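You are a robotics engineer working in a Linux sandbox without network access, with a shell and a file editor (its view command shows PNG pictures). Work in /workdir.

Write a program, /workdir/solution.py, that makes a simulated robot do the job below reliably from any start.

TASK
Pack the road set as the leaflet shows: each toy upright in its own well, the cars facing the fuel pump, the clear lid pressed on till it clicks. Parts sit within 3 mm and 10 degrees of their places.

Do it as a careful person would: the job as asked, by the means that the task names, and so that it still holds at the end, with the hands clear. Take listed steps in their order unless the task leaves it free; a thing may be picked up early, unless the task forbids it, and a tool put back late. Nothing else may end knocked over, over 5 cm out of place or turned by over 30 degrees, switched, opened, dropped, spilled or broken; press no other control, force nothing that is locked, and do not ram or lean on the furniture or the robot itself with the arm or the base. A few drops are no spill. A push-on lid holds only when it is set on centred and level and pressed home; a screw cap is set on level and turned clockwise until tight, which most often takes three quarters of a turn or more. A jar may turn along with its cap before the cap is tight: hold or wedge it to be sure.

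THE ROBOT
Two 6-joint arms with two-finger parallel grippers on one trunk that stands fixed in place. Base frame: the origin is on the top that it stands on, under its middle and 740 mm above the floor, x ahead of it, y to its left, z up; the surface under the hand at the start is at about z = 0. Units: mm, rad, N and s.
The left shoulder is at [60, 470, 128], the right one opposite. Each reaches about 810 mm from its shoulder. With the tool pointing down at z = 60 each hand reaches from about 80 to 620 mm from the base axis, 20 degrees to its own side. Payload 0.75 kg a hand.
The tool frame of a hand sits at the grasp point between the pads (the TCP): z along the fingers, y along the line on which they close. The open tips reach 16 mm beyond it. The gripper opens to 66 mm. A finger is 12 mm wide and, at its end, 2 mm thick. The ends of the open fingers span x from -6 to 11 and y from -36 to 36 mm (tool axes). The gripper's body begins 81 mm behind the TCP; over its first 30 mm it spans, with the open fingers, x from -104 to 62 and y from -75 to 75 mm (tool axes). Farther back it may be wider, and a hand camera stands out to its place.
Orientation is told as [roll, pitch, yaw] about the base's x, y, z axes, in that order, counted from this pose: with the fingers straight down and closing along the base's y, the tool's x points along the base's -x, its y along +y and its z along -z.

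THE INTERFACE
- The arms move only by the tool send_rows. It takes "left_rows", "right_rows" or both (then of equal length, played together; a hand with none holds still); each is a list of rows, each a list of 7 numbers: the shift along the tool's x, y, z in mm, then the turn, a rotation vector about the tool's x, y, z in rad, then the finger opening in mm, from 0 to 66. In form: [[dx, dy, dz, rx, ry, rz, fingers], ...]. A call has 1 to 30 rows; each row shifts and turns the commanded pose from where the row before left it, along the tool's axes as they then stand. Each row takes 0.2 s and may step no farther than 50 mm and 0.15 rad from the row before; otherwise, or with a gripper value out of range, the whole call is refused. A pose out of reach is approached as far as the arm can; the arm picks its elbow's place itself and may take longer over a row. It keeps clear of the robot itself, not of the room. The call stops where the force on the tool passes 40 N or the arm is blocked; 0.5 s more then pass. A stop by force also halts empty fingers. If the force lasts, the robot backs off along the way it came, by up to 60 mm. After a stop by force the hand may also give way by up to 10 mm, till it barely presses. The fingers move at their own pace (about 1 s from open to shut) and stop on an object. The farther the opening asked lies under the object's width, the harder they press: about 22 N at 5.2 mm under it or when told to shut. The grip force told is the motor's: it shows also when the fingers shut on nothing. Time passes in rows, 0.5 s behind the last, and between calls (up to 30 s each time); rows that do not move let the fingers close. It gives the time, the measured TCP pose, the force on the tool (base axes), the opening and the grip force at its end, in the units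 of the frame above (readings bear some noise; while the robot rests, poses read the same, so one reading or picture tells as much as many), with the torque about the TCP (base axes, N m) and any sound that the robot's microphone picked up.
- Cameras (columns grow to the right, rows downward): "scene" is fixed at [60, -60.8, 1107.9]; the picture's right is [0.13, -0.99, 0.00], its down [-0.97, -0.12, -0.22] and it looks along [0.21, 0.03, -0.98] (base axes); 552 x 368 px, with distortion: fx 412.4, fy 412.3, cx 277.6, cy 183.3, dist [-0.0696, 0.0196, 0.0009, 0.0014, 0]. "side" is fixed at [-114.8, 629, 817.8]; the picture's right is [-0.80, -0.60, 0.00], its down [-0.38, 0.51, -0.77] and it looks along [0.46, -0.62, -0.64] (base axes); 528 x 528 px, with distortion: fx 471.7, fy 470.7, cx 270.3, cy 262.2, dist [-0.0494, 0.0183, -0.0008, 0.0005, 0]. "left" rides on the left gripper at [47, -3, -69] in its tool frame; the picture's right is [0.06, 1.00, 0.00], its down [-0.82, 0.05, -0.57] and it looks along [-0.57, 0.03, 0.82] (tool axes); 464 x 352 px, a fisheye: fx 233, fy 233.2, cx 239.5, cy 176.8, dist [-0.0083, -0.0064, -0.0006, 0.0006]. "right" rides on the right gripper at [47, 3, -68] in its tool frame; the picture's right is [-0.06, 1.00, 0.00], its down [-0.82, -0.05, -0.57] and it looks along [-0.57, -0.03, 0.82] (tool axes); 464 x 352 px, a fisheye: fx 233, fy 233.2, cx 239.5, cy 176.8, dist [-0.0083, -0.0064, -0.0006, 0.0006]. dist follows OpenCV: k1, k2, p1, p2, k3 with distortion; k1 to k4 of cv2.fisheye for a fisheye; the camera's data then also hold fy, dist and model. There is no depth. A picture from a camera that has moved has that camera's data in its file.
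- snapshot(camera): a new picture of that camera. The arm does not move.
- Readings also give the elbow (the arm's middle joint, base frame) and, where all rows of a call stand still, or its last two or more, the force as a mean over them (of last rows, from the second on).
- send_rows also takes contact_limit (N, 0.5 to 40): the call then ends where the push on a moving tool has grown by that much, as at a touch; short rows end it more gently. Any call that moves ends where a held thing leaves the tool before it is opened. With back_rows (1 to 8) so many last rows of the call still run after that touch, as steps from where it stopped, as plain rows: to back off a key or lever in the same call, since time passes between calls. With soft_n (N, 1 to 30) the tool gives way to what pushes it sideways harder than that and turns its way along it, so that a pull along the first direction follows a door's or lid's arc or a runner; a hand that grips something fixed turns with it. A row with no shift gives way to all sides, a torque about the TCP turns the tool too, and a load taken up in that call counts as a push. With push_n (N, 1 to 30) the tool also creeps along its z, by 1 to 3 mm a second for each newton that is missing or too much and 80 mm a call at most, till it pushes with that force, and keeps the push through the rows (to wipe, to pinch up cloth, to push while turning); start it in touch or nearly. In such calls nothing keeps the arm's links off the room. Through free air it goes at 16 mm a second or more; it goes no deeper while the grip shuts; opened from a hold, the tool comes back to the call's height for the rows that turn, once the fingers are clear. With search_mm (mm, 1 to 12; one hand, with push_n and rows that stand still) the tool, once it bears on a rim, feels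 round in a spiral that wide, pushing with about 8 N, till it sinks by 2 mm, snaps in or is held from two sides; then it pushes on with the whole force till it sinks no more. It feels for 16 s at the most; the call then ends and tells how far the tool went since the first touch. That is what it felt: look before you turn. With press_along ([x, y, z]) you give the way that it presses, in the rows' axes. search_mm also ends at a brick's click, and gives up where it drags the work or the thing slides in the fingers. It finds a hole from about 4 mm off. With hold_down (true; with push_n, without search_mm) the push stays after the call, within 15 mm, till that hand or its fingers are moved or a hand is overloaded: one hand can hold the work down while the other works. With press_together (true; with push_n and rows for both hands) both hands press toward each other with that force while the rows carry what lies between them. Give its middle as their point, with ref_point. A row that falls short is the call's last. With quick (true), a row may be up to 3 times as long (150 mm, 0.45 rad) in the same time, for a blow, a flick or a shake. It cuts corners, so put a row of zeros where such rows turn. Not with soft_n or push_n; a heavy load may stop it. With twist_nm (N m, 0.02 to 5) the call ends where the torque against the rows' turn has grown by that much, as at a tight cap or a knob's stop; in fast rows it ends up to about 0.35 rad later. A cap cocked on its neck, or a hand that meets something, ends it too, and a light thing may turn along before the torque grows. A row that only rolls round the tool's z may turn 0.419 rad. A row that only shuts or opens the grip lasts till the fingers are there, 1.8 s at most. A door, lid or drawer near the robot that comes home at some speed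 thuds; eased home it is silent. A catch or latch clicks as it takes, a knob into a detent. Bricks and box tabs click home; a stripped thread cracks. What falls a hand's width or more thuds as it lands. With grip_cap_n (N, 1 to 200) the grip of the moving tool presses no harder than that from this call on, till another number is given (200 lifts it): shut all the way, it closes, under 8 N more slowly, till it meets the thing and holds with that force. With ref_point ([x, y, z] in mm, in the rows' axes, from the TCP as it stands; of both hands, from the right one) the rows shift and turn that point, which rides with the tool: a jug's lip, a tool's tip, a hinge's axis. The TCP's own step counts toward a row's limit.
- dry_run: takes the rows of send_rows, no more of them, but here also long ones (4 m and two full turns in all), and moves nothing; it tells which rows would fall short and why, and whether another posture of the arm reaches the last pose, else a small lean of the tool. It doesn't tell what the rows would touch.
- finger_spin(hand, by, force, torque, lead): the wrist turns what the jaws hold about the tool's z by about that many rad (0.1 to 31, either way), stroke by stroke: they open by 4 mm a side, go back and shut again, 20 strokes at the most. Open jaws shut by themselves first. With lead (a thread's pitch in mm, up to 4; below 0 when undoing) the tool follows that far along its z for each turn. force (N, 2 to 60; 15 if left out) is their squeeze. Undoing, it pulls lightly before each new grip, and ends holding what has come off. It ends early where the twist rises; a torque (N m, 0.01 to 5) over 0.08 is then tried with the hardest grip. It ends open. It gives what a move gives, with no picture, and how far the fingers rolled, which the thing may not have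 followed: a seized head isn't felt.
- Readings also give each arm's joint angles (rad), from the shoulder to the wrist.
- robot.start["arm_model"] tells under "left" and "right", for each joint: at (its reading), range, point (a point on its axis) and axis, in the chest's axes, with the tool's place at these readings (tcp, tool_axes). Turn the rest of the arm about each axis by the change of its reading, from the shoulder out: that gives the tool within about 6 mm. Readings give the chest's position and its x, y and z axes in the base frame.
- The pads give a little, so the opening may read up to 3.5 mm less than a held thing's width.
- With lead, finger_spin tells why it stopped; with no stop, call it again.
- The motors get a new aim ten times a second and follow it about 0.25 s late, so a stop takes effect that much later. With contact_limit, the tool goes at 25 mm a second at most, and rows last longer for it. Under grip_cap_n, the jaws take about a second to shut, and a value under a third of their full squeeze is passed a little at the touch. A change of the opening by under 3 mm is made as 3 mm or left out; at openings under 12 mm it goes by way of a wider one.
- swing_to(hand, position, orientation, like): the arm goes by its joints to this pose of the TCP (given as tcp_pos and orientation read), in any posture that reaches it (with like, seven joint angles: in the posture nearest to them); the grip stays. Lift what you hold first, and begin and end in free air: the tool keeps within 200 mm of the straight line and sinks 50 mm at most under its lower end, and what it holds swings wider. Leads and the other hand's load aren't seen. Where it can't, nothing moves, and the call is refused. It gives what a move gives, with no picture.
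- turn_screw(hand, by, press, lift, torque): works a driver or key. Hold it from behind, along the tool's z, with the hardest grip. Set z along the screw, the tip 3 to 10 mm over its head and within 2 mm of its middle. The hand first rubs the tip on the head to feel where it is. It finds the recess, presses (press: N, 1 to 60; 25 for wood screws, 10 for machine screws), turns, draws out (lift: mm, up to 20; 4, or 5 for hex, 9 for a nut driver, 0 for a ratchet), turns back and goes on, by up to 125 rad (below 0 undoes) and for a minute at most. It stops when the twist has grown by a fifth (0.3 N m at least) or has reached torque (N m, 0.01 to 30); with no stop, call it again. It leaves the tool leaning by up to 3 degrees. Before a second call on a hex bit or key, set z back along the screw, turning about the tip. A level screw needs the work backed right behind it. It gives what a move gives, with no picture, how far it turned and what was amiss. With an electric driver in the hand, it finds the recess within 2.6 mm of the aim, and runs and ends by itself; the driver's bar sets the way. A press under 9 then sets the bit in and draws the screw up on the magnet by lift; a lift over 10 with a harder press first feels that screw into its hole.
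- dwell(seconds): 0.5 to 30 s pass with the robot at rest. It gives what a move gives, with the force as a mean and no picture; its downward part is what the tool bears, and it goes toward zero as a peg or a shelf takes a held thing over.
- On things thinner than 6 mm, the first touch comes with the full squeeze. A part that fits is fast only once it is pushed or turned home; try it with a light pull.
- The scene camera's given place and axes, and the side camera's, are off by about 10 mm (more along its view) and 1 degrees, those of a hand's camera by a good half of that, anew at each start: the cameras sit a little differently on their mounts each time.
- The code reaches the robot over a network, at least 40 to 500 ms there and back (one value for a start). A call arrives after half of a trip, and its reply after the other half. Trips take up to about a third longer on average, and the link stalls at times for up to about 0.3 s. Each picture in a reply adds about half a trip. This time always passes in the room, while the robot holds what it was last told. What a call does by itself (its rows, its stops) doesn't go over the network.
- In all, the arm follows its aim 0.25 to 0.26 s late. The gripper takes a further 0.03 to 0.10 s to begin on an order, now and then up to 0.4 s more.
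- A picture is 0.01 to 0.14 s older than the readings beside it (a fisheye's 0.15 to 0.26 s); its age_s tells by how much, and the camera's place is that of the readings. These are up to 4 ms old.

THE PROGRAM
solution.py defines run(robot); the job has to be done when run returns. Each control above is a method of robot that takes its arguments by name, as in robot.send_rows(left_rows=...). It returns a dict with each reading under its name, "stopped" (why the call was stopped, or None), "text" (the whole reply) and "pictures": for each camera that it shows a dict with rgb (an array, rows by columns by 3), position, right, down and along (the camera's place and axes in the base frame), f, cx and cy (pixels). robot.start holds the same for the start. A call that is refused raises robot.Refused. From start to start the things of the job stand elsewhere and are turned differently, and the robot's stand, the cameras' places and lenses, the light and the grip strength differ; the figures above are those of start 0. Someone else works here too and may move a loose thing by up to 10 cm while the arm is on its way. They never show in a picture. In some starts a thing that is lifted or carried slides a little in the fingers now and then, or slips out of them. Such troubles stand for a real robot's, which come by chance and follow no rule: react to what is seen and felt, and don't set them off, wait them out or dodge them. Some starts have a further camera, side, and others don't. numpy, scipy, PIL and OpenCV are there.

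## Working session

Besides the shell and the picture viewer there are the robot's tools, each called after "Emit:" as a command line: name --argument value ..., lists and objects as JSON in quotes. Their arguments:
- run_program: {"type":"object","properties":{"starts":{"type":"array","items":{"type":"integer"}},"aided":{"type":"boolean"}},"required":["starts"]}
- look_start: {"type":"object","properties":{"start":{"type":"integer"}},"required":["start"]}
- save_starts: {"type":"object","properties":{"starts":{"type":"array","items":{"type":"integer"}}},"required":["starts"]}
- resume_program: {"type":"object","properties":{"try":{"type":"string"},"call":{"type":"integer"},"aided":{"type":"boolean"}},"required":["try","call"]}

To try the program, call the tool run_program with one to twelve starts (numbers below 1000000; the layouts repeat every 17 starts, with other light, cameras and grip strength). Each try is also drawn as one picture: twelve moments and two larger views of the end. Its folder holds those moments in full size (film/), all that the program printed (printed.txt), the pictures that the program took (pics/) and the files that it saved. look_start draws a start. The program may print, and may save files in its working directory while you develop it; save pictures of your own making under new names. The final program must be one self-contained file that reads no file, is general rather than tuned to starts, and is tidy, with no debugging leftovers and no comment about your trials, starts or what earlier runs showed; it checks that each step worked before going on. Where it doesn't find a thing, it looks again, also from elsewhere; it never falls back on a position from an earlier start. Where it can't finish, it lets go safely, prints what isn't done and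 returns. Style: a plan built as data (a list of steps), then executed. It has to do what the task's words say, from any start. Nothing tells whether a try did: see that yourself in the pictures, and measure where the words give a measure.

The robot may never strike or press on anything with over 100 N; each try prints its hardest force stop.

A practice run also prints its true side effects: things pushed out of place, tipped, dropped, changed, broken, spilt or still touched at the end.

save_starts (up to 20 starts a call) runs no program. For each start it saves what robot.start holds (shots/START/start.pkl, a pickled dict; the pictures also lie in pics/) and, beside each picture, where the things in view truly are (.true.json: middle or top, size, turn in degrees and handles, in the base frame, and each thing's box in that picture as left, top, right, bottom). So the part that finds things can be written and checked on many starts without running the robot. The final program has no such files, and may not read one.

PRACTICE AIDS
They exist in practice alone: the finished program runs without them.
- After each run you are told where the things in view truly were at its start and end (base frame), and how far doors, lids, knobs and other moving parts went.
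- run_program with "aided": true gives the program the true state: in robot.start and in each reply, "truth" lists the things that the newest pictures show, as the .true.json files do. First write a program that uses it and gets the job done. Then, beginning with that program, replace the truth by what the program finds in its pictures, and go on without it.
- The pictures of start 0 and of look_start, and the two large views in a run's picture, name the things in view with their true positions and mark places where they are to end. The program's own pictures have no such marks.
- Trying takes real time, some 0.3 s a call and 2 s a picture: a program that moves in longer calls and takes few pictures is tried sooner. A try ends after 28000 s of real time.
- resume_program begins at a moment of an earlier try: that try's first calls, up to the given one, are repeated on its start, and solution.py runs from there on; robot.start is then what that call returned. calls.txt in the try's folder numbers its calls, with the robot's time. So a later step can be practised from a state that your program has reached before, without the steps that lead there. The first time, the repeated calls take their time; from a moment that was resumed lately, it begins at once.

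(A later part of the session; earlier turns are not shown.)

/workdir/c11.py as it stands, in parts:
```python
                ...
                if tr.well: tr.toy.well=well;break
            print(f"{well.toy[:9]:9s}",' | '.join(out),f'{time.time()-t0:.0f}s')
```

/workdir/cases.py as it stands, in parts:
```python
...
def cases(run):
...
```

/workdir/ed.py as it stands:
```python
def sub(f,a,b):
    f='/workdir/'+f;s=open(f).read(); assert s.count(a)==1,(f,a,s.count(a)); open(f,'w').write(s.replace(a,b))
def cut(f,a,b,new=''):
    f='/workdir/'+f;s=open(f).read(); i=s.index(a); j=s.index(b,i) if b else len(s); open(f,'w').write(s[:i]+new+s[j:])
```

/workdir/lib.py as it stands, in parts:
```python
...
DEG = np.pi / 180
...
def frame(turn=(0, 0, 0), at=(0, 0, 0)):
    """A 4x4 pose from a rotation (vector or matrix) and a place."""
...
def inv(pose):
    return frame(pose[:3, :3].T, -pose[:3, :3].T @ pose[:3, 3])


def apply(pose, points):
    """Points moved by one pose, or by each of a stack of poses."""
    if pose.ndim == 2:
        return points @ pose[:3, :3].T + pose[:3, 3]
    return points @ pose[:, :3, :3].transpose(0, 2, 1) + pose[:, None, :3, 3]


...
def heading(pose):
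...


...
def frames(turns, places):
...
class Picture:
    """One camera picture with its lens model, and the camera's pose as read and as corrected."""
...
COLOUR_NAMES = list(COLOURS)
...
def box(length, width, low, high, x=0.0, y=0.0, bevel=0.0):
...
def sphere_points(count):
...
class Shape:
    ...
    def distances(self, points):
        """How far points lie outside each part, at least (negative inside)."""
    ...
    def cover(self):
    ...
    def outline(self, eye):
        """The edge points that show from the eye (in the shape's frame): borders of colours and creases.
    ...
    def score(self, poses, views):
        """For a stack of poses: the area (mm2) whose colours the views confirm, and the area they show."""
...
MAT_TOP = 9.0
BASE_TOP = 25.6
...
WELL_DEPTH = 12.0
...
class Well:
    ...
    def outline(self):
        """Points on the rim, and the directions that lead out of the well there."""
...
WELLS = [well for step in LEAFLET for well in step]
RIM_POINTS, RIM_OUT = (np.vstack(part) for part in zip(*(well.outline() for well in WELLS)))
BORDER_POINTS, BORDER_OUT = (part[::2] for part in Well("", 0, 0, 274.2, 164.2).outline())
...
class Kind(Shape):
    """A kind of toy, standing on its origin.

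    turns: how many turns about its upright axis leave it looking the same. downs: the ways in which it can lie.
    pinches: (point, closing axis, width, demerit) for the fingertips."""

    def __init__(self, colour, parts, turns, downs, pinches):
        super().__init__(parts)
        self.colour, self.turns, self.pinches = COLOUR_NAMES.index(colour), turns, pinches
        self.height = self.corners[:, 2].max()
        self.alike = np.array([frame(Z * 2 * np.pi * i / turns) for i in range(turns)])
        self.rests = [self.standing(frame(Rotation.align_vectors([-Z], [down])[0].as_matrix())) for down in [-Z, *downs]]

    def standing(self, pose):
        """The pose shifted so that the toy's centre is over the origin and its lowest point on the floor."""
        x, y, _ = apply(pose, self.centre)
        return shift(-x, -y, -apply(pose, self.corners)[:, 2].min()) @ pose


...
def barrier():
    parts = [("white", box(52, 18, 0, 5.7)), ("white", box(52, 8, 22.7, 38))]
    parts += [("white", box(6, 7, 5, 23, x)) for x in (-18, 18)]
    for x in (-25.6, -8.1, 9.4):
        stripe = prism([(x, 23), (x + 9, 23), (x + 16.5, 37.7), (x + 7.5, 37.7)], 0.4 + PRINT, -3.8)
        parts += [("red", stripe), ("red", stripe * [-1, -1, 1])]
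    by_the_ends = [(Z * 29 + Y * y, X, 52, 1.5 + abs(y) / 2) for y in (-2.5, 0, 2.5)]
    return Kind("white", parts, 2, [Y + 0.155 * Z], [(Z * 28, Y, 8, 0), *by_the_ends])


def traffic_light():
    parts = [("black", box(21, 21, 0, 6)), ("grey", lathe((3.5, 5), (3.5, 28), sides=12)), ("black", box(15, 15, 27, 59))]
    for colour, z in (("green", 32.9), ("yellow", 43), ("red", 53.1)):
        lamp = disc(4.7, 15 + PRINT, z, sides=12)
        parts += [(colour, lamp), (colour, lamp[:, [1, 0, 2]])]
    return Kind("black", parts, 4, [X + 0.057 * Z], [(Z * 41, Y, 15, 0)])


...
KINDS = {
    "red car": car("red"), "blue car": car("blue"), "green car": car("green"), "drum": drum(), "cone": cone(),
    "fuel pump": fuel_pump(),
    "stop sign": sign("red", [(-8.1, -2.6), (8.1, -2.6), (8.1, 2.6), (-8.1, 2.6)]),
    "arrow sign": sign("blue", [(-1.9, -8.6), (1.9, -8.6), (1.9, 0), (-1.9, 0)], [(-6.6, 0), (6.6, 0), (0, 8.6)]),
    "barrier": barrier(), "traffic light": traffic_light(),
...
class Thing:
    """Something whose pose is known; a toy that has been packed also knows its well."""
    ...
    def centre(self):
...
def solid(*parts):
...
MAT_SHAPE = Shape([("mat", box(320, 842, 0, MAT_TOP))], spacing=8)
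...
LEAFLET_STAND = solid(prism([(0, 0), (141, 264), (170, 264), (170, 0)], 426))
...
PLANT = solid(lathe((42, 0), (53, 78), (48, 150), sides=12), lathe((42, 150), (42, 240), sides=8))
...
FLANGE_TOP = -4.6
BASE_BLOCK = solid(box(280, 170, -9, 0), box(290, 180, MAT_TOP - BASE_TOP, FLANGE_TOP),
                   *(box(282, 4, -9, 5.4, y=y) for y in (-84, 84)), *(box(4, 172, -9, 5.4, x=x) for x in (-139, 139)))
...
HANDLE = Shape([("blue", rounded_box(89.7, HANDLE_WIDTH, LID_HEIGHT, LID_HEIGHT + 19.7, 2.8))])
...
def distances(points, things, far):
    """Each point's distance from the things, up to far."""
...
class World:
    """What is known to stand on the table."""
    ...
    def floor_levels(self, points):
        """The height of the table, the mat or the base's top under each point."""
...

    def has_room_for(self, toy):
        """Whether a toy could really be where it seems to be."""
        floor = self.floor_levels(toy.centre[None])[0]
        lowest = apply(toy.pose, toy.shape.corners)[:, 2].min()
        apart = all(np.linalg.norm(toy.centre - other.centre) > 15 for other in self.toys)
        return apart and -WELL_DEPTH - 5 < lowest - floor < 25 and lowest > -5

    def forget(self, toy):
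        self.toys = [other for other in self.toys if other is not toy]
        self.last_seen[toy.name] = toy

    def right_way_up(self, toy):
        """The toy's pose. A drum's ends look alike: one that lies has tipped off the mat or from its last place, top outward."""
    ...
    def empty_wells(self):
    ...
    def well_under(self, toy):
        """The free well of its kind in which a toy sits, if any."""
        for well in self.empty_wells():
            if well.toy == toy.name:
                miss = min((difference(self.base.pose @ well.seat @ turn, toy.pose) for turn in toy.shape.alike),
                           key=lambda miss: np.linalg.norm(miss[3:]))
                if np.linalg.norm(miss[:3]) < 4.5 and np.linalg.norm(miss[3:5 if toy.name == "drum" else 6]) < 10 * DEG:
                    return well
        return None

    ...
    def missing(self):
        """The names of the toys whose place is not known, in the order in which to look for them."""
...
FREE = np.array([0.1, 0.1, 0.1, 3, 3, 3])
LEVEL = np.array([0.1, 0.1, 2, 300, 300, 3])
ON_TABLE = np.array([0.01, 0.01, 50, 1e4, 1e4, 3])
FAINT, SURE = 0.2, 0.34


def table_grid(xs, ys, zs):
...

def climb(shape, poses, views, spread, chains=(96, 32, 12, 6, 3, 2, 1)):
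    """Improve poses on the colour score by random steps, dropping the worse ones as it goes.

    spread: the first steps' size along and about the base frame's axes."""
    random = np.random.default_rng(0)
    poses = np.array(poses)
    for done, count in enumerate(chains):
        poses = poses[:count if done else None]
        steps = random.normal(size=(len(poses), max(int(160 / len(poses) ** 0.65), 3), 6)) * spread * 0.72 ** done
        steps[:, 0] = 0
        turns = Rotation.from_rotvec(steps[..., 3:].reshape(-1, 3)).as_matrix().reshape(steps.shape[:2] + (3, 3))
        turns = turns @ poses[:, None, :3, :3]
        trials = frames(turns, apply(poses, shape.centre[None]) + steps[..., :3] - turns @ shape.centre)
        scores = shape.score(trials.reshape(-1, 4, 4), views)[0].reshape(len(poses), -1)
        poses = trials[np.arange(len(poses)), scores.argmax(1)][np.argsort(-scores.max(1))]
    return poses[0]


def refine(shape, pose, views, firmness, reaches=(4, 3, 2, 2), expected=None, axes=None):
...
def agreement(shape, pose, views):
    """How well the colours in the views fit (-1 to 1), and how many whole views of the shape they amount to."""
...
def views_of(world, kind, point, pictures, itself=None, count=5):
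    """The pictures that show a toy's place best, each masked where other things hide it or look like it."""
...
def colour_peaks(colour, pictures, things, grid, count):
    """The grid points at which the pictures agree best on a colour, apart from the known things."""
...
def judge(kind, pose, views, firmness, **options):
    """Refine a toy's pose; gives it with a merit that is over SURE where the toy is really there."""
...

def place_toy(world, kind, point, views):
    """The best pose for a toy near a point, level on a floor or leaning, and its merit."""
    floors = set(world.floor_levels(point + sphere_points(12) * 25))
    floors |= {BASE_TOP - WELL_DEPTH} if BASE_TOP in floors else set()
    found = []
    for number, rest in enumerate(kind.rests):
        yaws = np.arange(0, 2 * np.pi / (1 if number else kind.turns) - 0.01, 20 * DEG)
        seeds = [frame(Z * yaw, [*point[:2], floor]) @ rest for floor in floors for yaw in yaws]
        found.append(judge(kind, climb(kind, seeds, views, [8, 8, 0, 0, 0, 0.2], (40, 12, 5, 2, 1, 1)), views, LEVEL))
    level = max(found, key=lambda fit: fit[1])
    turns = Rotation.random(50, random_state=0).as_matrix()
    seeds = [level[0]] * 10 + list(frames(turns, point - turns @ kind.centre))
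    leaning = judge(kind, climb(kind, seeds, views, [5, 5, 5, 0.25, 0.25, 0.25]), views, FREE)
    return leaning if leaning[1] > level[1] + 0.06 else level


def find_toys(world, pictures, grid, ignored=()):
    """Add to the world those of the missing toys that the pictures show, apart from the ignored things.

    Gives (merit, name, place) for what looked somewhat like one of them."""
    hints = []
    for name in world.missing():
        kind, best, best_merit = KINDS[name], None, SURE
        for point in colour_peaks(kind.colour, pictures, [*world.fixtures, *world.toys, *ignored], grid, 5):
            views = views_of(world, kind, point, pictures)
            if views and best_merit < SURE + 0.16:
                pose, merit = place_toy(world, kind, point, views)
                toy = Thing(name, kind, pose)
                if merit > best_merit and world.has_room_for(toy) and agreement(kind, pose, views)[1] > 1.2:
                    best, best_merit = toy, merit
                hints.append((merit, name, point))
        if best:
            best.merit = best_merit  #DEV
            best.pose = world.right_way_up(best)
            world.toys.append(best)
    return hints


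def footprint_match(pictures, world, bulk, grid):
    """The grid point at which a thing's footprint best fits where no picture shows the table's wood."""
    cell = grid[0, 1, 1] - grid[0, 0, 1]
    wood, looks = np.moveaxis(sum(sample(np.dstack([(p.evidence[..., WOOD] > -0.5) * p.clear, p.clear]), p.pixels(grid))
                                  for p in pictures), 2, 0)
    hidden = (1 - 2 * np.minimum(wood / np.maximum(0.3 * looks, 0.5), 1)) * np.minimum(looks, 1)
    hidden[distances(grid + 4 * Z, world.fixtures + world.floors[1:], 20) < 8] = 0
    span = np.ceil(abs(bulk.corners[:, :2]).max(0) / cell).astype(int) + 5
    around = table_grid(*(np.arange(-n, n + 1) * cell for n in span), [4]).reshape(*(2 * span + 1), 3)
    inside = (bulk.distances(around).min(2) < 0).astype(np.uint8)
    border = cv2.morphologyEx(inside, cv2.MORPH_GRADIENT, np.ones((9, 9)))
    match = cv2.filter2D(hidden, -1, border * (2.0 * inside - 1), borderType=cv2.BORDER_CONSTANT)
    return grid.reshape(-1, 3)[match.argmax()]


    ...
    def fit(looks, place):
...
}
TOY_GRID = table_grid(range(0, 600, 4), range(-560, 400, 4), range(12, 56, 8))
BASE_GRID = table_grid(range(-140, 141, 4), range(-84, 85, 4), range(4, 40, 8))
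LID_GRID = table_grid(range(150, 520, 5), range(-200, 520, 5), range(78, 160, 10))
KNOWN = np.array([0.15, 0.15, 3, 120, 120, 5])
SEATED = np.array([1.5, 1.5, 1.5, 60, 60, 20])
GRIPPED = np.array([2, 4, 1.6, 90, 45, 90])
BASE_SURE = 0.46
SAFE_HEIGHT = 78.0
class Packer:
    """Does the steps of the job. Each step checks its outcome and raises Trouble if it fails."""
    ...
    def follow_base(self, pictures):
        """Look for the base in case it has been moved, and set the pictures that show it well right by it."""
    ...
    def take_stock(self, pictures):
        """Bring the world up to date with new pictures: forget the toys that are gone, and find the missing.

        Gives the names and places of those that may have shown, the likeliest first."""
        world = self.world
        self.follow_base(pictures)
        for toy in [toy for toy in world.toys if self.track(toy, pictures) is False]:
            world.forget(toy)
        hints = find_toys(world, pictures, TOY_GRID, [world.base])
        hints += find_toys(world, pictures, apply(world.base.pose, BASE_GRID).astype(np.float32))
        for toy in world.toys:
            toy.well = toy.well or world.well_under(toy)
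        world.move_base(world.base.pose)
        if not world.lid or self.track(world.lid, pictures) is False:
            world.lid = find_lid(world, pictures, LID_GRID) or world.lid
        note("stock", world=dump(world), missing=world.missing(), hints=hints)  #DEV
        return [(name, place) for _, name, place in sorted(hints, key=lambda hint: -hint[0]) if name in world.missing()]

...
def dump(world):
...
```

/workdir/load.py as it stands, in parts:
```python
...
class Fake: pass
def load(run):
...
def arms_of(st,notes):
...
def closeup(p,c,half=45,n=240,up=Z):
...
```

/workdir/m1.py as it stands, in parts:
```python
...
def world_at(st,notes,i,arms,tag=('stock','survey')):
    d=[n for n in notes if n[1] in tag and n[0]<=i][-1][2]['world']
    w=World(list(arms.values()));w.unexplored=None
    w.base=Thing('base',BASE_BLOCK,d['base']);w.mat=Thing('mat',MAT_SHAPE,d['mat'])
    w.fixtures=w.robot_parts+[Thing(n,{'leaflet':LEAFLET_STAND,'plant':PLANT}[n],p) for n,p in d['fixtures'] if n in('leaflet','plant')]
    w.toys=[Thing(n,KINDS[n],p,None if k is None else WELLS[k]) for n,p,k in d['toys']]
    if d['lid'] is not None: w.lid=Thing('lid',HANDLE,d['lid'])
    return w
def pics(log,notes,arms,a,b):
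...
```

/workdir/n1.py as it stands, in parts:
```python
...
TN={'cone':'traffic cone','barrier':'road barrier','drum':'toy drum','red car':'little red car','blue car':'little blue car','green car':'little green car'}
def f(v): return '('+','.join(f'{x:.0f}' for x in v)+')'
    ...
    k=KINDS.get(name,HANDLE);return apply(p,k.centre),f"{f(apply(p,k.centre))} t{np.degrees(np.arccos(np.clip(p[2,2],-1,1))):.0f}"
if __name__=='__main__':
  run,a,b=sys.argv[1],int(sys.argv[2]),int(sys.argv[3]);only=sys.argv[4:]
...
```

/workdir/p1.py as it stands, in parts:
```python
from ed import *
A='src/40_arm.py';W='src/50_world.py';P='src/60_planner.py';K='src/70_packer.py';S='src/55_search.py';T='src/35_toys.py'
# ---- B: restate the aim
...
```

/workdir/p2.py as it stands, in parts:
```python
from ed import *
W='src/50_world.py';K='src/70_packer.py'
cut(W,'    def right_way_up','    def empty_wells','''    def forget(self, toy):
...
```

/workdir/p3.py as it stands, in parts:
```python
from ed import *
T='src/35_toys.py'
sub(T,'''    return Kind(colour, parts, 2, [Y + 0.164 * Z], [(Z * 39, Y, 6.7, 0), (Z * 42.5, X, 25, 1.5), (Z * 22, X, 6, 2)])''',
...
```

```bash
cd /workdir && export OMP_NUM_THREADS=1; cat > dp.py <<'E'
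# dp.py in.pkl out.pkl: self-contained cases (pictures as uint8)
from m1 import *
out=[];cur=None
for c in pickle.load(open(sys.argv[1],'rb')):
    if c['run']!=cur: cur=c['run'];st,log,notes=load(cur);arms,base=arms_of(st,notes)
    d=[n for n in notes if n[1]=='stock' and n[0]==c['i']][-1][2]['world']
    P=pics(log,notes,arms,c['j'],c['i'])
    c['world']=d;c['P']=[(dict(list(log[p.index][2]['pictures'].values())[0]),p.pose,p.white,p.clear.astype('u1')) for p in P]
    c['shoulders']=[a.shoulder for a in arms.values()];out.append(c)
pickle.dump(out,open(sys.argv[2],'wb'))
E
python dp.py drops17.pkl dropsA.pkl; cat > db.py <<'E'
# db.py cases.pkl [numbers]: benchmark of finding dropped toys
from load import *
from n1 import f
import sys,time
from multiprocessing import Pool
def setup(c):
    A=[]
    for s in c['shoulders']: a=Fake();a.shoulder=s;A.append(a)
    d=c['world'];w=World(A);w.unexplored=None
    w.base=Thing('base',BASE_BLOCK,d['base']);w.mat=Thing('mat',MAT_SHAPE,d['mat'])
    w.fixtures=w.robot_parts+[Thing(n,{'leaflet':LEAFLET_STAND,'plant':PLANT}[n],p) for n,p in d['fixtures'] if n in('leaflet','plant')]
    w.toys=[Thing(n,KINDS[n],p,None if k is None else WELLS[k]) for n,p,k in c['toys']]
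    w.lid=Thing('lid',HANDLE,d['lid']);P=[]
    for data,pose,white,clear in c['P']:
        p=Picture(data);p.pose,p.white,p.clear=pose,white,clear.astype('f');P.append(p)
    K=Packer.__new__(Packer);K.world=w;K.arms=[];K.follow_base(P)
    return w,P
def one(k):
    c=C[k];w,P=setup(c);n=len(w.toys);t0=time.time()
    w.missing=lambda:[c['name']]*(len(w.toys)==n)
    hints=find_toys(w,P,TOY_GRID,[w.base])+find_toys(w,P,apply(w.base.pose,BASE_GRID).astype(np.float32))
    t=c['truth'];s=f"{k} {c['run'][4:]}:{c['i']} {c['name']} T{f(t['centre'])} t{t['tilt']}";toy=w.toys[n] if len(w.toys)>n else None;ok=False
    if toy:
        e=np.linalg.norm(toy.centre-t['centre']);tl=np.degrees(np.arccos(np.clip(toy.pose[2,2],-1,1)));ok=e<5 and abs(tl-t['tilt'])<12
        s+=f" est{f(toy.centre)} t{tl:.0f} m{toy.merit:.2f} err {e:.1f}"
    else: s+=' none '+str([(round(float(m),2),f(p)) for m,_,p in hints][:3])
    ims=[]
    for p in P[:3]:
        im,proj=closeup(p,np.array(t['centre']),48,170)
        if toy:
            for x,y in proj(apply(toy.pose,toy.shape.outline(apply(inv(toy.pose),p.pose[:3,3]))[0])): cv2.circle(im,(int(x*16),int(y*16)),6,(0,255,0),-1,cv2.LINE_AA,4)
        ims.append(im)
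    ims+=[ims[0]*0]*(3-len(ims));im=np.hstack(ims);cv2.putText(im,str(k),(2,14),0,.5,(0,0,255),2)
    return ok,s+f' {time.time()-t0:.0f}s',im
if __name__=='__main__':
    C=pickle.load(open(sys.argv[1],'rb'));ks=list(map(int,sys.argv[2:])) or range(len(C))
    with Pool(2) as pool: R=pool.map(one,ks,1)
    show=[r for r in R if not r[0] or sys.argv[2:]]
    for r in show: print('ok ' if r[0] else 'BAD',r[1])
    print(sum(r[0] for r in R),'of',len(R),'ok; merits of ok',np.percentile([float(r[1].split(' m')[-1][:4]) for r in R if r[0]] or [0],[0,25,50]))
    ims=[r[2] for r in show][:18]
    if ims:
        while len(ims)%3: ims.append(ims[0]*0)
        cv2.imwrite('v/h.png',np.vstack([np.hstack(ims[i:i+3]) for i in range(0,len(ims),3)]))
E
time python db.py dropsA.pkl
```

```text
BAD 2 start10:233 drum T(342,-420,22) t91 est(340,-426,22) t90 m0.66 err 6.1 0s
BAD 6 start16:191 barrier T(332,128,31) t90 est(331,133,32) t90 m0.82 err 5.1 2s
BAD 11 start11:669 cone T(394,-92,32) t70 est(418,-78,23) t108 m0.46 err 28.8 2s
BAD 12 start11:736 cone T(391,-42,33) t102 none [(0.49, '(387,-59,30)'), (0.3, '(391,-59,54)'), (0.41, '(391,-27,38)')] 2s
BAD 15 start16:245 cone T(422,-92,33) t69 est(423,-86,34) t72 m0.62 err 6.2 1s
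BAD 16 start16:269 cone T(306,-151,31) t0 est(306,-146,33) t0 m0.64 err 5.5 1s
BAD 18 start16:362 cone T(306,-48,29) t120 est(305,-43,29) t116 m0.63 err 5.4 0s
BAD 19 start16:597 red car T(362,-226,22) t90 est(363,-221,23) t90 m0.45 err 5.3 3s
BAD 23 start2:314 cone T(404,-105,33) t68 est(402,-99,23) t102 m0.48 err 12.1 0s
BAD 24 start2:411 cone T(407,-104,34) t63 est(406,-104,35) t79 m0.55 err 1.2 1s
BAD 28 start2:701 barrier T(351,-82,32) t0 est(374,-62,44) t10 m0.39 err 32.7 2s
BAD 29 start2:792 barrier T(362,-82,27) t71 est(534,-136,22) t38 m0.66 err 180.7 1s
BAD 31 start7:149 cone T(414,137,41) t45 est(391,127,20) t105 m0.47 err 32.7 2s
BAD 32 start7:163 cone T(424,133,35) t60 est(396,140,23) t109 m0.48 err 31.3 2s
BAD 33 start7:178 cone T(420,141,31) t74 est(391,134,22) t102 m0.51 err 31.2 1s
BAD 34 start7:199 cone T(417,98,31) t75 est(418,97,27) t93 m0.44 err 4.0 2s
BAD 35 start7:221 cone T(421,87,32) t70 est(418,87,29) t83 m0.55 err 4.2 1s
BAD 38 start7:404 stop sign T(390,36,36) t89 none [(0.33, '(390,26,38)'), (0.33, '(398,34,62)'), (0.38, '(370,34,62)')] 2s
21 of 39 ok; merits of ok [0.41 0.64 0.68]
real	0m23.725s
user	0m44.910s
sys	0m0.527s
```

View /workdir/v/h.png

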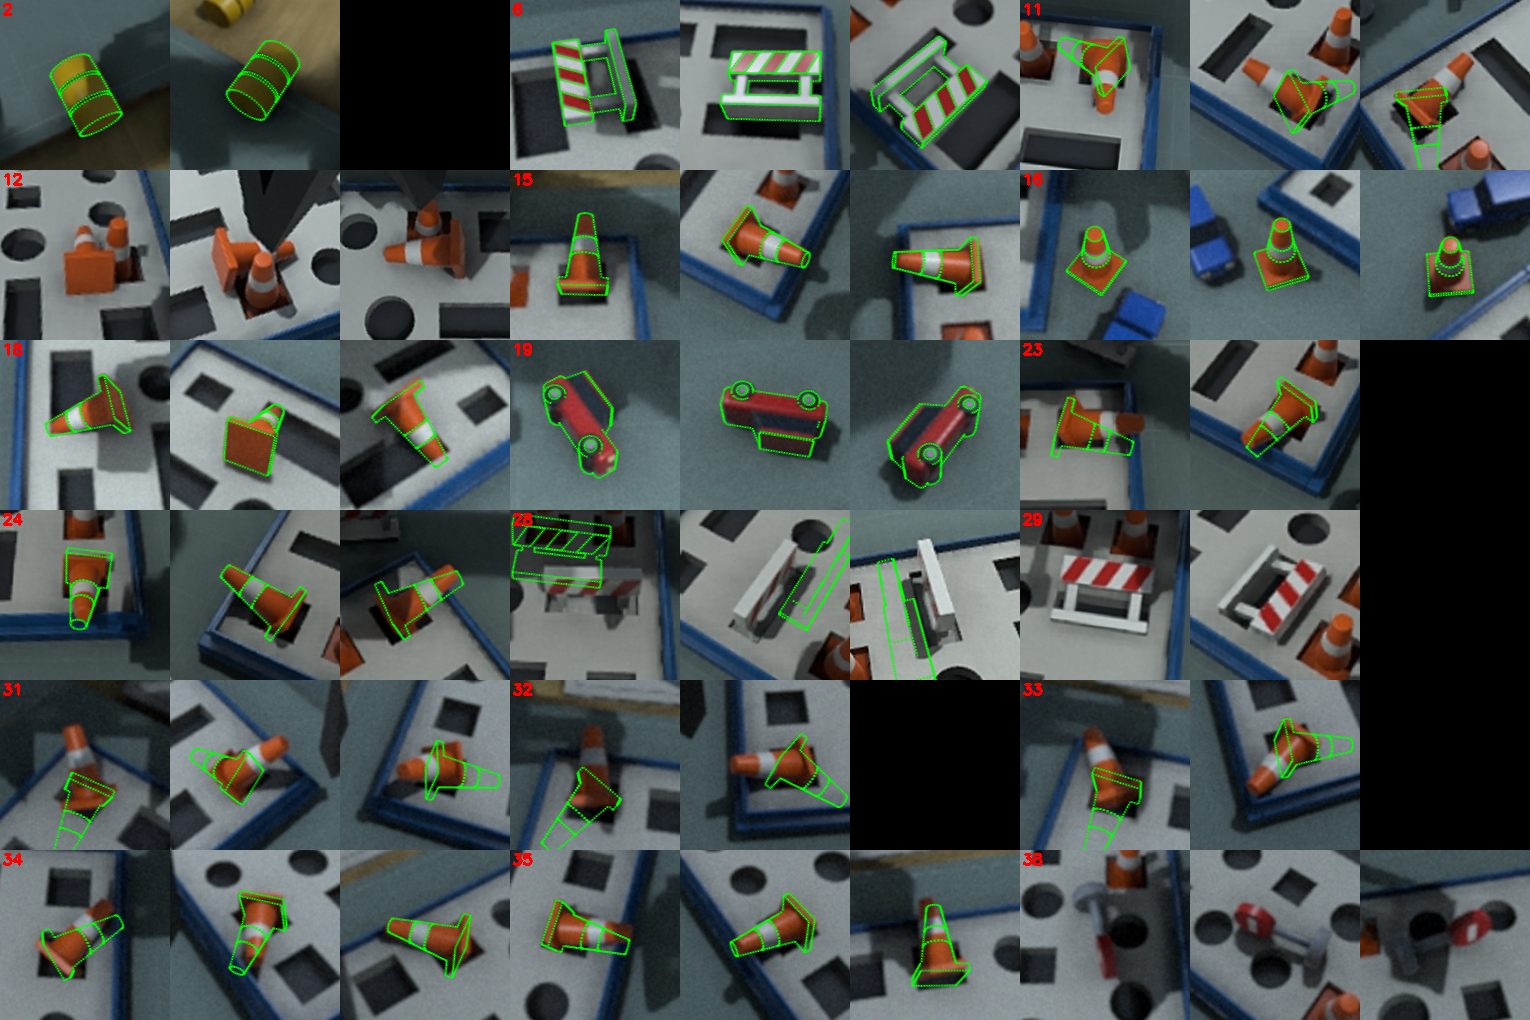

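```bash
cd /workdir && export OMP_NUM_THREADS=1; python n1.py 017_start11 60 275 'fuel pump' | cut -c1-200 | sed 's/np.float64//g' | head -16;  python n1.py 017_start11 1119 1600 'cone' | sed 's/np.float64//g' | cut -c1-260 | grep -v '^[0-9]* \(at\|grip\)' | head -60
```

```text
96 stock [] missing ['fuel pump'] [((0.23), 'fuel pump', '(36,-116,44)'), ((0.24), 'fuel pump', '(28,-116,20)'), ((-0.02), 'fuel pump', '(432,-348,28)')]
108 stock [] missing ['fuel pump'] [((0.45), 'fuel pump', '(280,-44,44)'), ((0.49), 'fuel pump', '(276,-92,36)'), ((0.45), 'fuel pump', '(276,-68,36)')]
118 stock [] missing ['fuel pump'] [((0.61), 'fuel pump', '(276,-28,36)'), ((0.27), 'fuel pump', '(448,36,12)'), ((0.02), 'fuel pump', '(448,-40,12)')]
128 stock [] missing ['fuel pump'] [((0.01), 'fuel pump', '(448,-48,20)'), ((0.58), 'fuel pump', '(332,144,44)'), ((0.04), 'fuel pump', '(448,-8,20)')]
172 stock [] missing ['fuel pump'] [((0.34), 'fuel pump', '(36,-116,44)'), ((0.28), 'fuel pump', '(28,-116,20)'), ((0.56), 'fuel pump', '(276,36,44)')]
184 stock [] missing ['fuel pump'] [((0.54), 'fuel pump', '(384,164,28)'), ((0.04), 'fuel pump', '(392,-124,20)'), ((0.3), 'fuel pump', '(356,164,28)')]
191 stock [] missing ['fuel pump'] [((0.41), 'fuel pump', '(336,-124,44)'), ((0.55), 'fuel pump', '(424,-124,44)'), ((0.52), 'fuel pump', '(276,-72,36)')]
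197 stock [] missing ['fuel pump'] [((0.54), 'fuel pump', '(444,-96,36)'), ((0.61), 'fuel pump', '(448,-80,12)'), ((0.31), 'fuel pump', '(444,-52,36)')]
241 stock [] missing ['fuel pump'] [((0.3), 'fuel pump', '(32,-112,44)'), ((0.29), 'fuel pump', '(20,-124,20)'), ((0.53), 'fuel pump', '(276,84,52)')]
251 stock [] missing ['fuel pump'] [((0.48), 'fuel pump', '(276,16,36)'), ((0.58), 'fuel pump', '(276,44,36)'), ((0.49), 'fuel pump', '(276,92,36)')]
261 stock [] missing ['fuel pump'] [((0.28), 'fuel pump', '(344,168,12)'), ((0.36), 'fuel pump', '(312,168,12)'), ((0.56), 'fuel pump', '(436,-52,36)')]
271 stock [] missing ['fuel pump'] [((0.42), 'fuel pump', '(332,-112,36)'), ((0.44), 'fuel pump', '(96,-80,52)'), ((0.35), 'fuel pump', '(432,8,36)')]
271 PLAN cone right w14.6 c6.7 W tool (406,126,51) y [-0.9  0.5  0. ]
1119 stock [] missing [] []
1119 PLAN lid left w13.7 c1.0 W tool (354,24,102) y [-1.  0.  0.]
1132 !! DROP lid at [353.  22. 126.]
1146 track cone (408,129,37) t0 m0.25 packed T(407,128,35) t0 y-179
1146 track cone (408,-91,37) t1 m0.39 packed T(407,-92,35) t0 y90
1146 track cone (408,84,38) t1 m0.40 packed T(407,83,35) t0 y-179
1146 track cone (406,-49,37) t0 m0.39 packed T(405,-49,35) t0 y-1
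1146 stock [] missing ['drum', 'drum', 'cone', 'traffic light'] [((-0.16), 'traffic light', '(488,44,44)'), ((-0.13), 'traffic light', '(496,48,20)'), ((0.21), 'traffic light', '(488,84,44)')]
1152 track cone (408,-93,37) t0 m0.31 packed T(407,-92,35) t0 y90
1152 stock [] missing ['drum', 'drum', 'cone', 'traffic light'] [((0.16), 'traffic light', '(396,164,12)'), ((0.26), 'traffic light', '(456,156,36)'), ((0.05), 'traffic light', '(360,164,12)')]
1162 track cone (407,84,37) t0 m0.39 packed T(407,83,35) t0 y-179
1162 stock [] missing ['green car', 'drum', 'drum', 'cone', 'traffic light'] [((0.05), 'traffic light', '(444,116,12)'), ((0.26), 'traffic light', '(352,164,12)'), ((0.0), 'traffic light', '(320,164,12)')]
1172 track cone (408,-93,38) t0 m0.27 packed T(407,-92,35) t0 y90
1172 track cone (408,84,38) t1 m0.35 packed T(407,83,35) t0 y-179
1172 track cone (407,-49,36) t0 m0.28 packed T(405,-49,35) t0 y-1
1172 stock [] missing ['green car', 'drum', 'drum', 'cone', 'cone', 'cone', 'traffic light'] [((0.54), 'drum', '(48,276,52)'), ((0.52), 'drum', '(24,276,52)'), ((0.43), 'drum', '(48,236,52)')]
1218 track cone (409,83,36) t1 m0.22 packed T(407,83,35) t0 y-179
1218 stock [] missing ['drum', 'drum', 'cone', 'cone', 'cone', 'cone', 'traffic light'] [((0.02), 'drum', '(508,-32,20)'), ((-0.07), 'drum', '(488,-36,44)'), ((0.02), 'drum', '(508,-32,20)')]
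1228 stock ['arrow sign (402,-17,41) t46 T(407,-5,41) t0 y90'] missing ['drum', 'drum', 'cone', 'cone', 'cone', 'cone', 'traffic light'] [((0.42), 'drum', '(20,228,52)'), ((0.47), 'drum', '(0,240,44)'), ((0.44), 'drum', '(20,264,52)')]
1238 stock [] missing ['drum', 'drum', 'cone', 'cone', 'cone', 'cone', 'arrow sign', 'traffic light'] [((0.0), 'drum', '(500,60,12)'), ((0.0), 'drum', '(488,56,44)'), ((0.0), 'drum', '(500,60,12)')]
1251 stock [] missing ['green car', 'drum', 'drum', 'cone', 'cone', 'cone', 'cone', 'arrow sign', 'traffic light'] [((0.53), 'drum', '(52,152,52)'), ((0.52), 'drum', '(24,160,44)'), ((0.0), 'drum', '(0,164,36)')]
1297 stock [] missing ['drum', 'cone', 'cone', 'cone', 'cone', 'arrow sign', 'traffic light'] [((0.3), 'drum', '(520,-340,36)'), ((0.38), 'drum', '(528,-340,12)'), ((0.25), 'drum', '(520,-360,52)')]
1305 stock [] missing ['drum', 'cone', 'cone', 'cone', 'cone', 'arrow sign', 'traffic light'] [((-0.2), 'drum', '(512,-428,36)'), ((0.0), 'drum', '(504,-420,12)'), ((0.0), 'traffic light', '(516,-440,52)')]
1315 stock [] missing ['drum', 'cone', 'cone', 'cone', 'cone', 'arrow sign', 'traffic light'] [((0.1), 'traffic light', '(448,4,12)'), ((0.11), 'traffic light', '(448,-64,28)'), ((0.06), 'traffic light', '(448,-16,28)')]
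1325 stock ['cone (408,129,37) t0 T(407,128,35) t0 y-179'] missing ['drum', 'cone', 'cone', 'cone', 'stop sign', 'arrow sign', 'traffic light'] [((0.39), 'arrow sign', '(364,132,52)'), ((0.19), 'arrow sign', '(420,-16,52)'), ((0.03), 'traffic light', '(448,52,
1325 PLAN lid left w13.7 c1.0 W tool (345,305,88) y [-0.  1.  0.]
1360 track cone (407,130,38) t0 m0.70  T(407,129,35) t0 y-179
1360 stock ['cone (407,130,38) t0 T(407,129,35) t0 y-179', 'cone (408,-91,38) t0 T(407,-91,35) t0 y90', 'cone (407,84,39) t2 T(406,84,35) t0 y-179', 'cone (406,-48,37) t0 T(405,-49,35) t0 y-1'] missing [] []
1360 PLAN cone left w14.6 c3.6 W tool (407,125,52) y [ 1. -0.  0.]
1365 track cone (409,129,38) t1 m0.71  T(407,129,35) t0 y-179
1374 held cone (401,133,66) t17 m0.30  T(400,132,63) t17 y36
1376 held cone (410,128,49) t2 m0.41  T(409,128,46) t0 y36
1382 held cone (413,135,68) t17 m0.32  T(412,136,65) t16 y36
1384 held cone (409,130,48) t1 m0.50  T(408,131,46) t2 y35
1390 held cone (401,123,67) t17 m0.48  T(400,124,67) t19 y35
1392 held cone (408,130,47) t1 m0.50  T(407,131,46) t2 y36
1393 !! the cone would not go into its well
1398 held cone (138,61,41) t0 m0.52  T(135,60,41) t2 y155
1412 track cone (408,-92,38) t0 m0.62  T(407,-91,35) t0 y90
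1412 track cone (407,84,39) t1 m0.74  T(406,84,35) t0 y-179
1412 track cone (407,-48,38) t0 m0.68  T(405,-48,35) t0 y-1
1412 stock ['cone (140,60,22) t0 T(137,60,22) t0 y155', 'cone (408,-92,38) t0 T(407,-91,35) t0 y90', 'cone (407,84,39) t1 T(406,84,35) t0 y-179', 'cone (407,-48,38) t0 T(405,-48,35) t0 y-1'] missing [] []
1430 track cone (137,59,23) t0 m0.68  T(137,60,22) t0 y155
1430 track cone (408,-90,38) t0 m0.71  T(407,-91,35) t0 y90
1430 track cone (407,85,39) t1 m0.74  T(406,84,35) t0 y-179
1430 track cone (406,-48,38) t0 m0.72  T(405,-48,35) t0 y-1
1430 stock ['cone (137,59,23) t0 T(137,60,22) t0 y155', 'cone (408,-90,38) t0 T(407,-91,35) t0 y90', 'cone (407,85,39) t1 T(406,84,35) t0 y-179', 'cone (406,-48,38) t0 T(405,-48,35) t0 y-1'] missing [] []
1430 PLAN cone left w14.6 c5.5 W tool (402,129,51) y [-0.  1.  0.]
1435 track cone (408,-90,38) t0 m0.57  T(407,-91,35) t0 y90
1444 held cone (411,126,66) t17 m0.34  T(409,125,64) t14 y163
1446 held cone (408,129,49) t0 m0.22  T(407,128,45) t7 y167
1452 held cone (400,133,65) t17 m0.19  T(398,132,63) t10 y166
1454 held cone (408,125,49) t1 m0.16  T(407,124,47) t6 y166
1460 held cone (402,122,67) t17 m0.14  T(401,121,67) t18 y166
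1462 held cone (408,126,47) t1 m0.15  T(407,125,47) t5 y166
1463 !! the cone would not go into its well
1468 held cone (118,-19,44) t1 m0.24  T(117,-19,43) t6 y16
1478 track cone (407,84,39) t1 m0.70  T(406,84,35) t0 y-179
1478 track cone (407,-48,38) t0 m0.65  T(405,-48,35) t0 y-1
1478 stock ['cone (137,59,23) t0 T(137,60,22) t0 y155', 'cone (120,-20,22) t0 T(118,-20,22) t0 y15', 'cone (407,84,39) t1 T(406,84,35) t0 y-179', 'cone (407,-48,38) t0 T(405,-48,35) t0 y-1'] missing [] []
```

```bash
cd /workdir && export OMP_NUM_THREADS=1; cat > p4.py <<'E'
from ed import *
W='src/50_world.py';P='src/60_planner.py';K='src/70_packer.py';S='src/55_search.py';T='src/35_toys.py';B='src/30_base.py'
sub(W,'solid(box(280, 170, -9, 0), box','solid(box(280, 170, MAT_TOP - BASE_TOP, 0), box')
sub(B,'''RIM_POINTS, RIM_OUT =''','''WELL_PLACES, WELL_SIZES = np.array([[(well.x, well.y), (well.length, well.width or well.length)] for well in WELLS]).transpose(1, 0, 2)
RIM_POINTS, RIM_OUT =''')
cut(W,'    def has_room_for','    def forget','''    def buried(self, kind, poses):
        """For a stack of poses: how deep the toy would lie, on average, in what is solid. The wells are hollow."""
        points = apply(poses, kind.cover[::2])
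        beside_wells = (abs(apply(inv(self.base.pose), points)[..., None, :2] - WELL_PLACES) - WELL_SIZES / 2).max(-1).min(-1)
        depth = np.minimum(-distances(points, self.floors + self.fixtures, 0), beside_wells)
        return np.maximum(depth - 2, 0).mean(1)

    def has_room_for(self, toy):
        """Whether a toy could really be where it seems to be."""
        floor = self.floor_levels(toy.centre[None])[0]
        lowest = apply(toy.pose, toy.shape.corners)[:, 2].min()
        apart = all(np.linalg.norm(toy.centre - other.centre) > 12 for other in self.toys)
        return apart and -WELL_DEPTH - 5 < lowest - floor < 25 and self.buried(toy.shape, toy.pose[None])[0] < 0.7

''')
sub(W,'''        """The free well of its kind in which a toy sits, if any."""''','''        """The free well of its kind in which a toy sits, if any. What shows of a drum or a cone there is round."""''')
sub(W,'''miss[3:5 if toy.name == "drum" else 6]''','''miss[3:5 if toy.name in ("drum", "cone") else 6]''')
sub(S,'''def climb(shape, poses, views, spread, chains=(96, 32, 12, 6, 3, 2, 1)):''','''def climb(shape, poses, views, spread, chains=(96, 32, 12, 6, 3, 2, 1), world=None):''')
sub(S,'''    spread: the first steps' size along and about the base frame's axes."""''','''    spread: the first steps' size along and about the base frame's axes. With a world, they keep out of its solid things."""''')
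sub(S,'''        scores = shape.score(trials.reshape(-1, 4, 4), views)[0].reshape(len(poses), -1)
''','''        scores = shape.score(trials.reshape(-1, 4, 4), views)[0]
        if world:
            scores -= 600 * len(views) * world.buried(shape, trials.reshape(-1, 4, 4))
        scores = scores.reshape(len(poses), -1)
''')
cut(S,'def place_toy','def footprint_match','''def place_toy(world, kind, point, views):
    """The best pose for a toy near a point, level on a floor or leaning, and its merit."""
    def settle(seeds, spread, firmness, **options):
        pose, merit = judge(kind, climb(kind, seeds, views, spread, world=world, **options), views, firmness)
        return pose, merit - 0.3 * world.buried(kind, pose[None])[0]

    floors = set(world.floor_levels(point + sphere_points(12) * 25))
    found = []
    for number, rest in enumerate(kind.rests):
        yaws = np.arange(0, 2 * np.pi / (1 if number else kind.turns) - 0.01, 20 * DEG)
        sunk = [BASE_TOP - WELL_DEPTH] if BASE_TOP in floors else []
        seeds = [frame(Z * yaw, [*point[:2], floor]) @ rest for floor in [*floors, *sunk] for yaw in yaws]
        found.append(settle(seeds, [8, 8, 0, 0, 0, 0.2], LEVEL, chains=(40, 12, 5, 2, 1, 1)))
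    pose, merit = max(found, key=lambda fit: fit[1])
    for number in range(4):
        if number == 0 or 0.15 < merit < CERTAIN:
            turns = Rotation.random(90 if number else 50, random_state=number).as_matrix()
            leaning = settle([pose] * 10 * (number % 3 == 0) + list(frames(turns, point - turns @ kind.centre)), [5, 5, 5, 0.25, 0.25, 0.25], FREE)
            pose, merit = (leaning[0], leaning[1] - 0.06) if leaning[1] - 0.06 > merit else (pose, merit)
    return pose, merit


def candidates(world, name, pictures):
    """Where a missing toy might be: (place, pose, merit, views) for its free wells, for the table and for the base's top."""
    kind, known = KINDS[name], world.fixtures + world.toys
    for well in world.empty_wells():
        seat = world.base.pose @ well.seat
        views = views_of(world, kind, apply(seat, kind.centre), pictures) if well.toy == name else []
        if views:
            pose, merit = judge(kind, seat, views, SEATED)
            if world.well_under(Thing(name, kind, pose)) and merit > SURE + 0.1:
                yield apply(seat, kind.centre), pose, merit, views
    on_base = apply(world.base.pose, BASE_GRID).astype(np.float32)
    for colour, things, grid in [(kind.colour, known + [world.base], TOY_GRID), (kind.mark, known, on_base)]:
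        for point in colour_peaks(colour, pictures, things, grid, 5):
            views = views_of(world, kind, point, pictures)
            if views:
                yield point, *place_toy(world, kind, point, views), views


def find_toys(world, pictures):
    """Add to the world those of the missing toys that the pictures show; gives (merit, name, place) for what might be one."""
    hints = []
    for name in world.missing():
        best, best_merit = None, SURE
        for place, pose, merit, views in candidates(world, name, pictures):
            toy, seen = Thing(name, KINDS[name], pose), agreement(KINDS[name], pose, views)[1]
            merit *= min(seen / 1.2, 1) ** 2
            hints.append((merit, name, place))
            if merit > best_merit and world.has_room_for(toy):
                best, best_merit = toy, merit
            if best_merit > CERTAIN:
                break
        if best:
            best.merit = best_merit  #DEV
            best.pose, best.well = world.right_way_up(best), world.well_under(best)
            world.toys.append(best)
    return hints


''')
sub(S,'''FAINT, SURE = 0.2, 0.34
''','''SEATED = np.array([1.5, 1.5, 1.5, 60, 60, 20])
FAINT, SURE, CERTAIN = 0.2, 0.34, 0.55
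''')
sub(K,'''SEATED = np.array([1.5, 1.5, 1.5, 60, 60, 20])
''','')
sub(K,'''TOY_GRID = table_grid(range(0, 600, 4), range(-560, 400, 4), range(12, 56, 8))
BASE_GRID = table_grid(range(-140, 141, 4), range(-84, 85, 4), range(4, 40, 8))
''','')
sub(S,'''def climb(''','''TOY_GRID = table_grid(range(0, 600, 4), range(-560, 400, 4), range(12, 56, 8))
BASE_GRID = table_grid(range(-140, 141, 4), range(-84, 85, 4), range(4, 40, 8))


def climb(''')
sub(T,'''    pinches: (point, closing axis, width, demerit) for the fingertips."""

    def __init__(self, colour, parts, turns, downs, pinches):''','''    pinches: (point, closing axis, width, demerit) for the fingertips. mark: the colour that gives it away on the base."""

    def __init__(self, colour, parts, turns, downs, pinches, mark=None):''')
sub(T,'''        self.height = self.corners[:, 2].max()
''','''        self.mark = COLOUR_NAMES.index(mark or colour)
''')
sub(T,'*by_the_ends])','*by_the_ends], "red")')
sub(T,'[(Z * 41, Y, 15, 0)])','[(Z * 41, Y, 15, 0)], "yellow")')
cut(K,'''        hints = find_toys(world, pictures, TOY_GRID''','''        for toy in world.toys:
            toy.well = toy''','''        hints = find_toys(world, pictures)
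''')
E
python p4.py; grep -n "\.height" src/*.py; ./build.sh lib.py dev.py; sed -i 's/hints=find_toys(w,P,TOY_GRID.*/hints=find_toys(w,P)/; s/ok=e<5 and/ok=e<7.5 and/' db.py; time python db.py dropsA.pkl
```

```text
39 of 39 ok; merits of ok [0.45 0.59 0.63]
real	0m37.203s
user	1m12.545s
sys	0m0.472s
```

View /workdir/v/h.png

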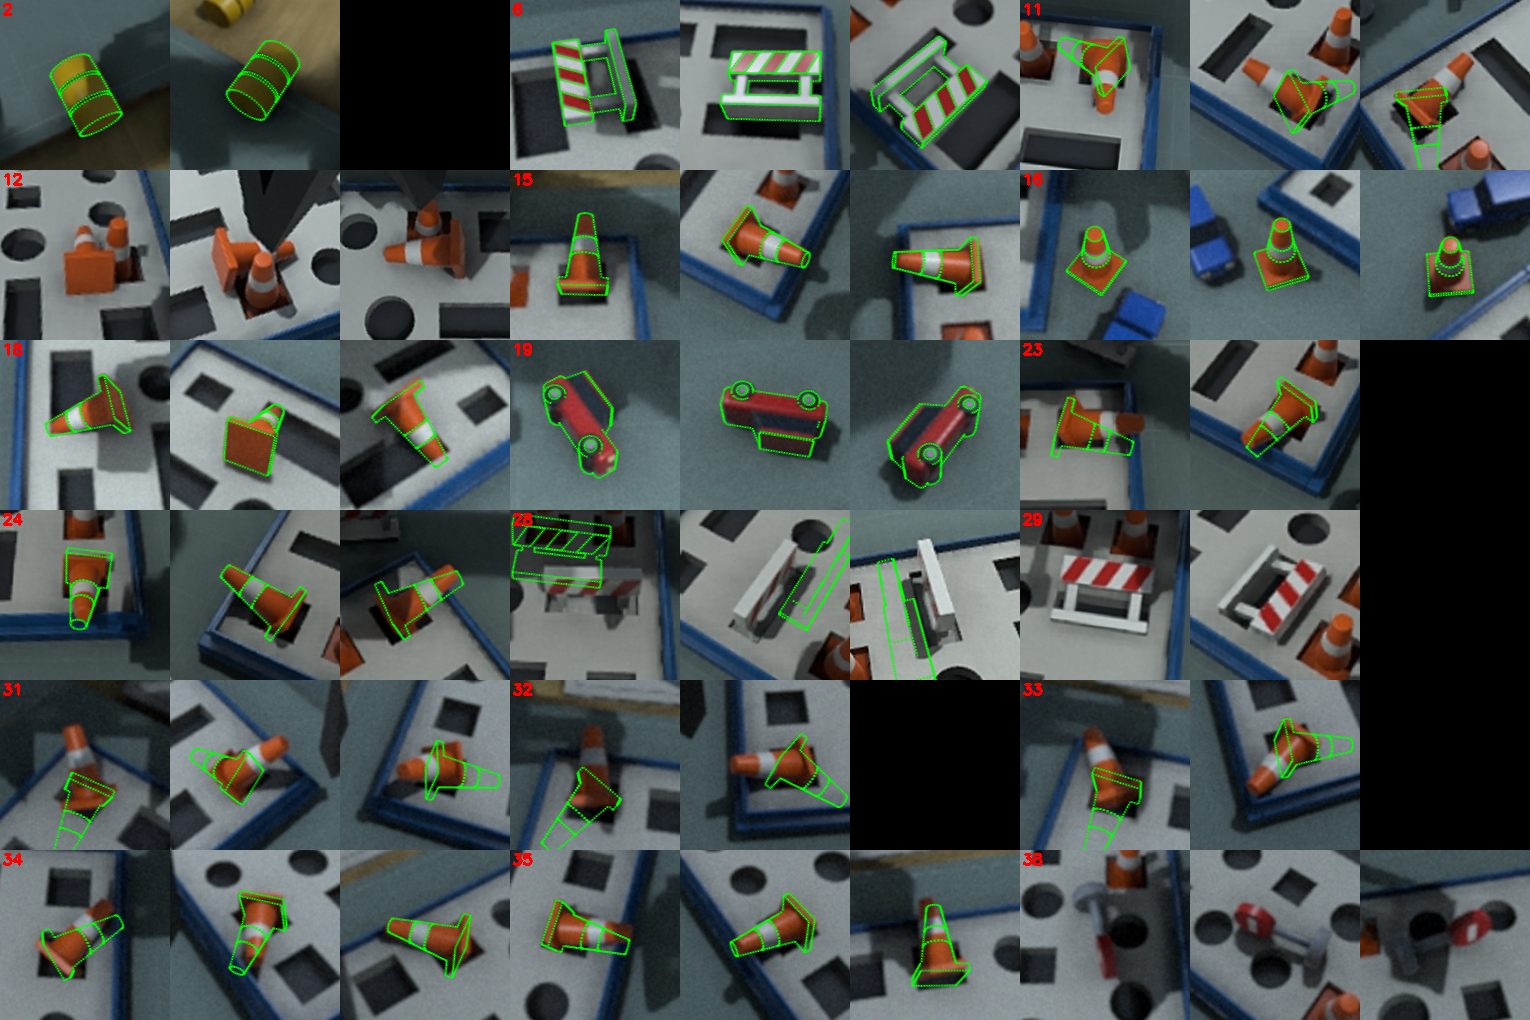

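```bash
cd /workdir && export OMP_NUM_THREADS=1; cat > sr.py <<'E'
# survey regression
from m1 import *
from n1 import TN,f
import time,lib
from multiprocessing import Pool
def one(run):
    st,log,notes=load(run);arms,base=arms_of(st,notes)
    a=[n[0] for n in notes if n[1]=='cal'][-1];b=[n[0] for n in notes if n[1]=='stock'][0]
    w=world_at(st,notes,b,arms);P=pics(log,notes,arms,a,b);w.toys=[]
    K=Packer.__new__(Packer);K.world=w;K.arms=[];K.follow_base(P)
    empty=[]
    for well in WELLS:
        kind=KINDS[well.toy];seat=w.base.pose@well.seat;V=views_of(w,kind,apply(seat,kind.centre),P)
        empty.append((round(judge(kind,seat,V,SEATED)[1],2),well.toy))
    t0=time.time();hints=find_toys(w,P);dt=time.time()-t0
    T={}
    for l in [(0,0,st)]+log[a:b]:
        for t in l[2].get('truth',[]): T[(t['name'],tuple(t['centre']))]=t
    bad=[]
    for toy in w.toys:
        t=min((t for t in T.values() if t['name']==TN.get(toy.name,toy.name)),key=lambda t:np.linalg.norm(toy.centre-t['centre']))
        e=np.linalg.norm(toy.centre-t['centre']);tl=np.degrees(np.arccos(np.clip(toy.pose[2,2],-1,1)));per=360/toy.shape.turns
        dy=abs((np.degrees(heading(toy.pose))-t['yaw']+per/2)%per-per/2) if t['tilt']<5 and toy.name!='drum' else 0
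        if e>10 or abs(tl-t['tilt'])>10 or dy>8: bad.append(f"{toy.name} e{e:.0f} t{tl:.0f}/{t['tilt']} dy{dy:.0f} m{toy.merit:.2f}")
    lo=min(w.toys,key=lambda t:t.merit)
    return f"{run} {dt:.0f}s min {lo.name} {lo.merit:.2f} empty {max(empty)[0]} {max(empty)[1]} {bad or ''} {w.missing() or ''} {[(round(float(m),2),f(p)) for m,n,p in sorted(hints,key=lambda h:-h[0]) if n in w.missing()][:3] or ''}"
if __name__=='__main__':
    with Pool(2) as pool:
        for s in pool.imap(one,[r[5:] for r in sorted(glob.glob('runs/'+sys.argv[1]))]): print(s,flush=True)
E
timeout 570 python sr.py '01[45]*'
```

```text
014_start1 20s min drum 0.61 empty 0.2 barrier   
014_start12 33s min red car 0.54 empty 0.25 barrier   
014_start3 20s min cone 0.59 empty 0.23 barrier   
014_start8 56s min fuel pump 0.46 empty 0.26 barrier   
015_start10 21s min drum 0.56 empty 0.17 barrier   
015_start11 34s min fuel pump 0.50 empty 0.2 barrier   
015_start13 60s min drum 0.48 empty 0.21 barrier   
015_start14 22s min drum 0.57 empty 0.21 barrier   
015_start15 30s min drum 0.53 empty 0.2 barrier   
015_start16 80s min fuel pump 0.40 empty 0.21 barrier   
015_start4 22s min drum 0.60 empty 0.17 barrier   
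015_start6 93s min fuel pump 0.42 empty 0.2 barrier   
015_start7 49s min red car 0.48 empty 0.16 barrier   
015_start9 43s min green car 0.52 empty 0.25 barrier   
```

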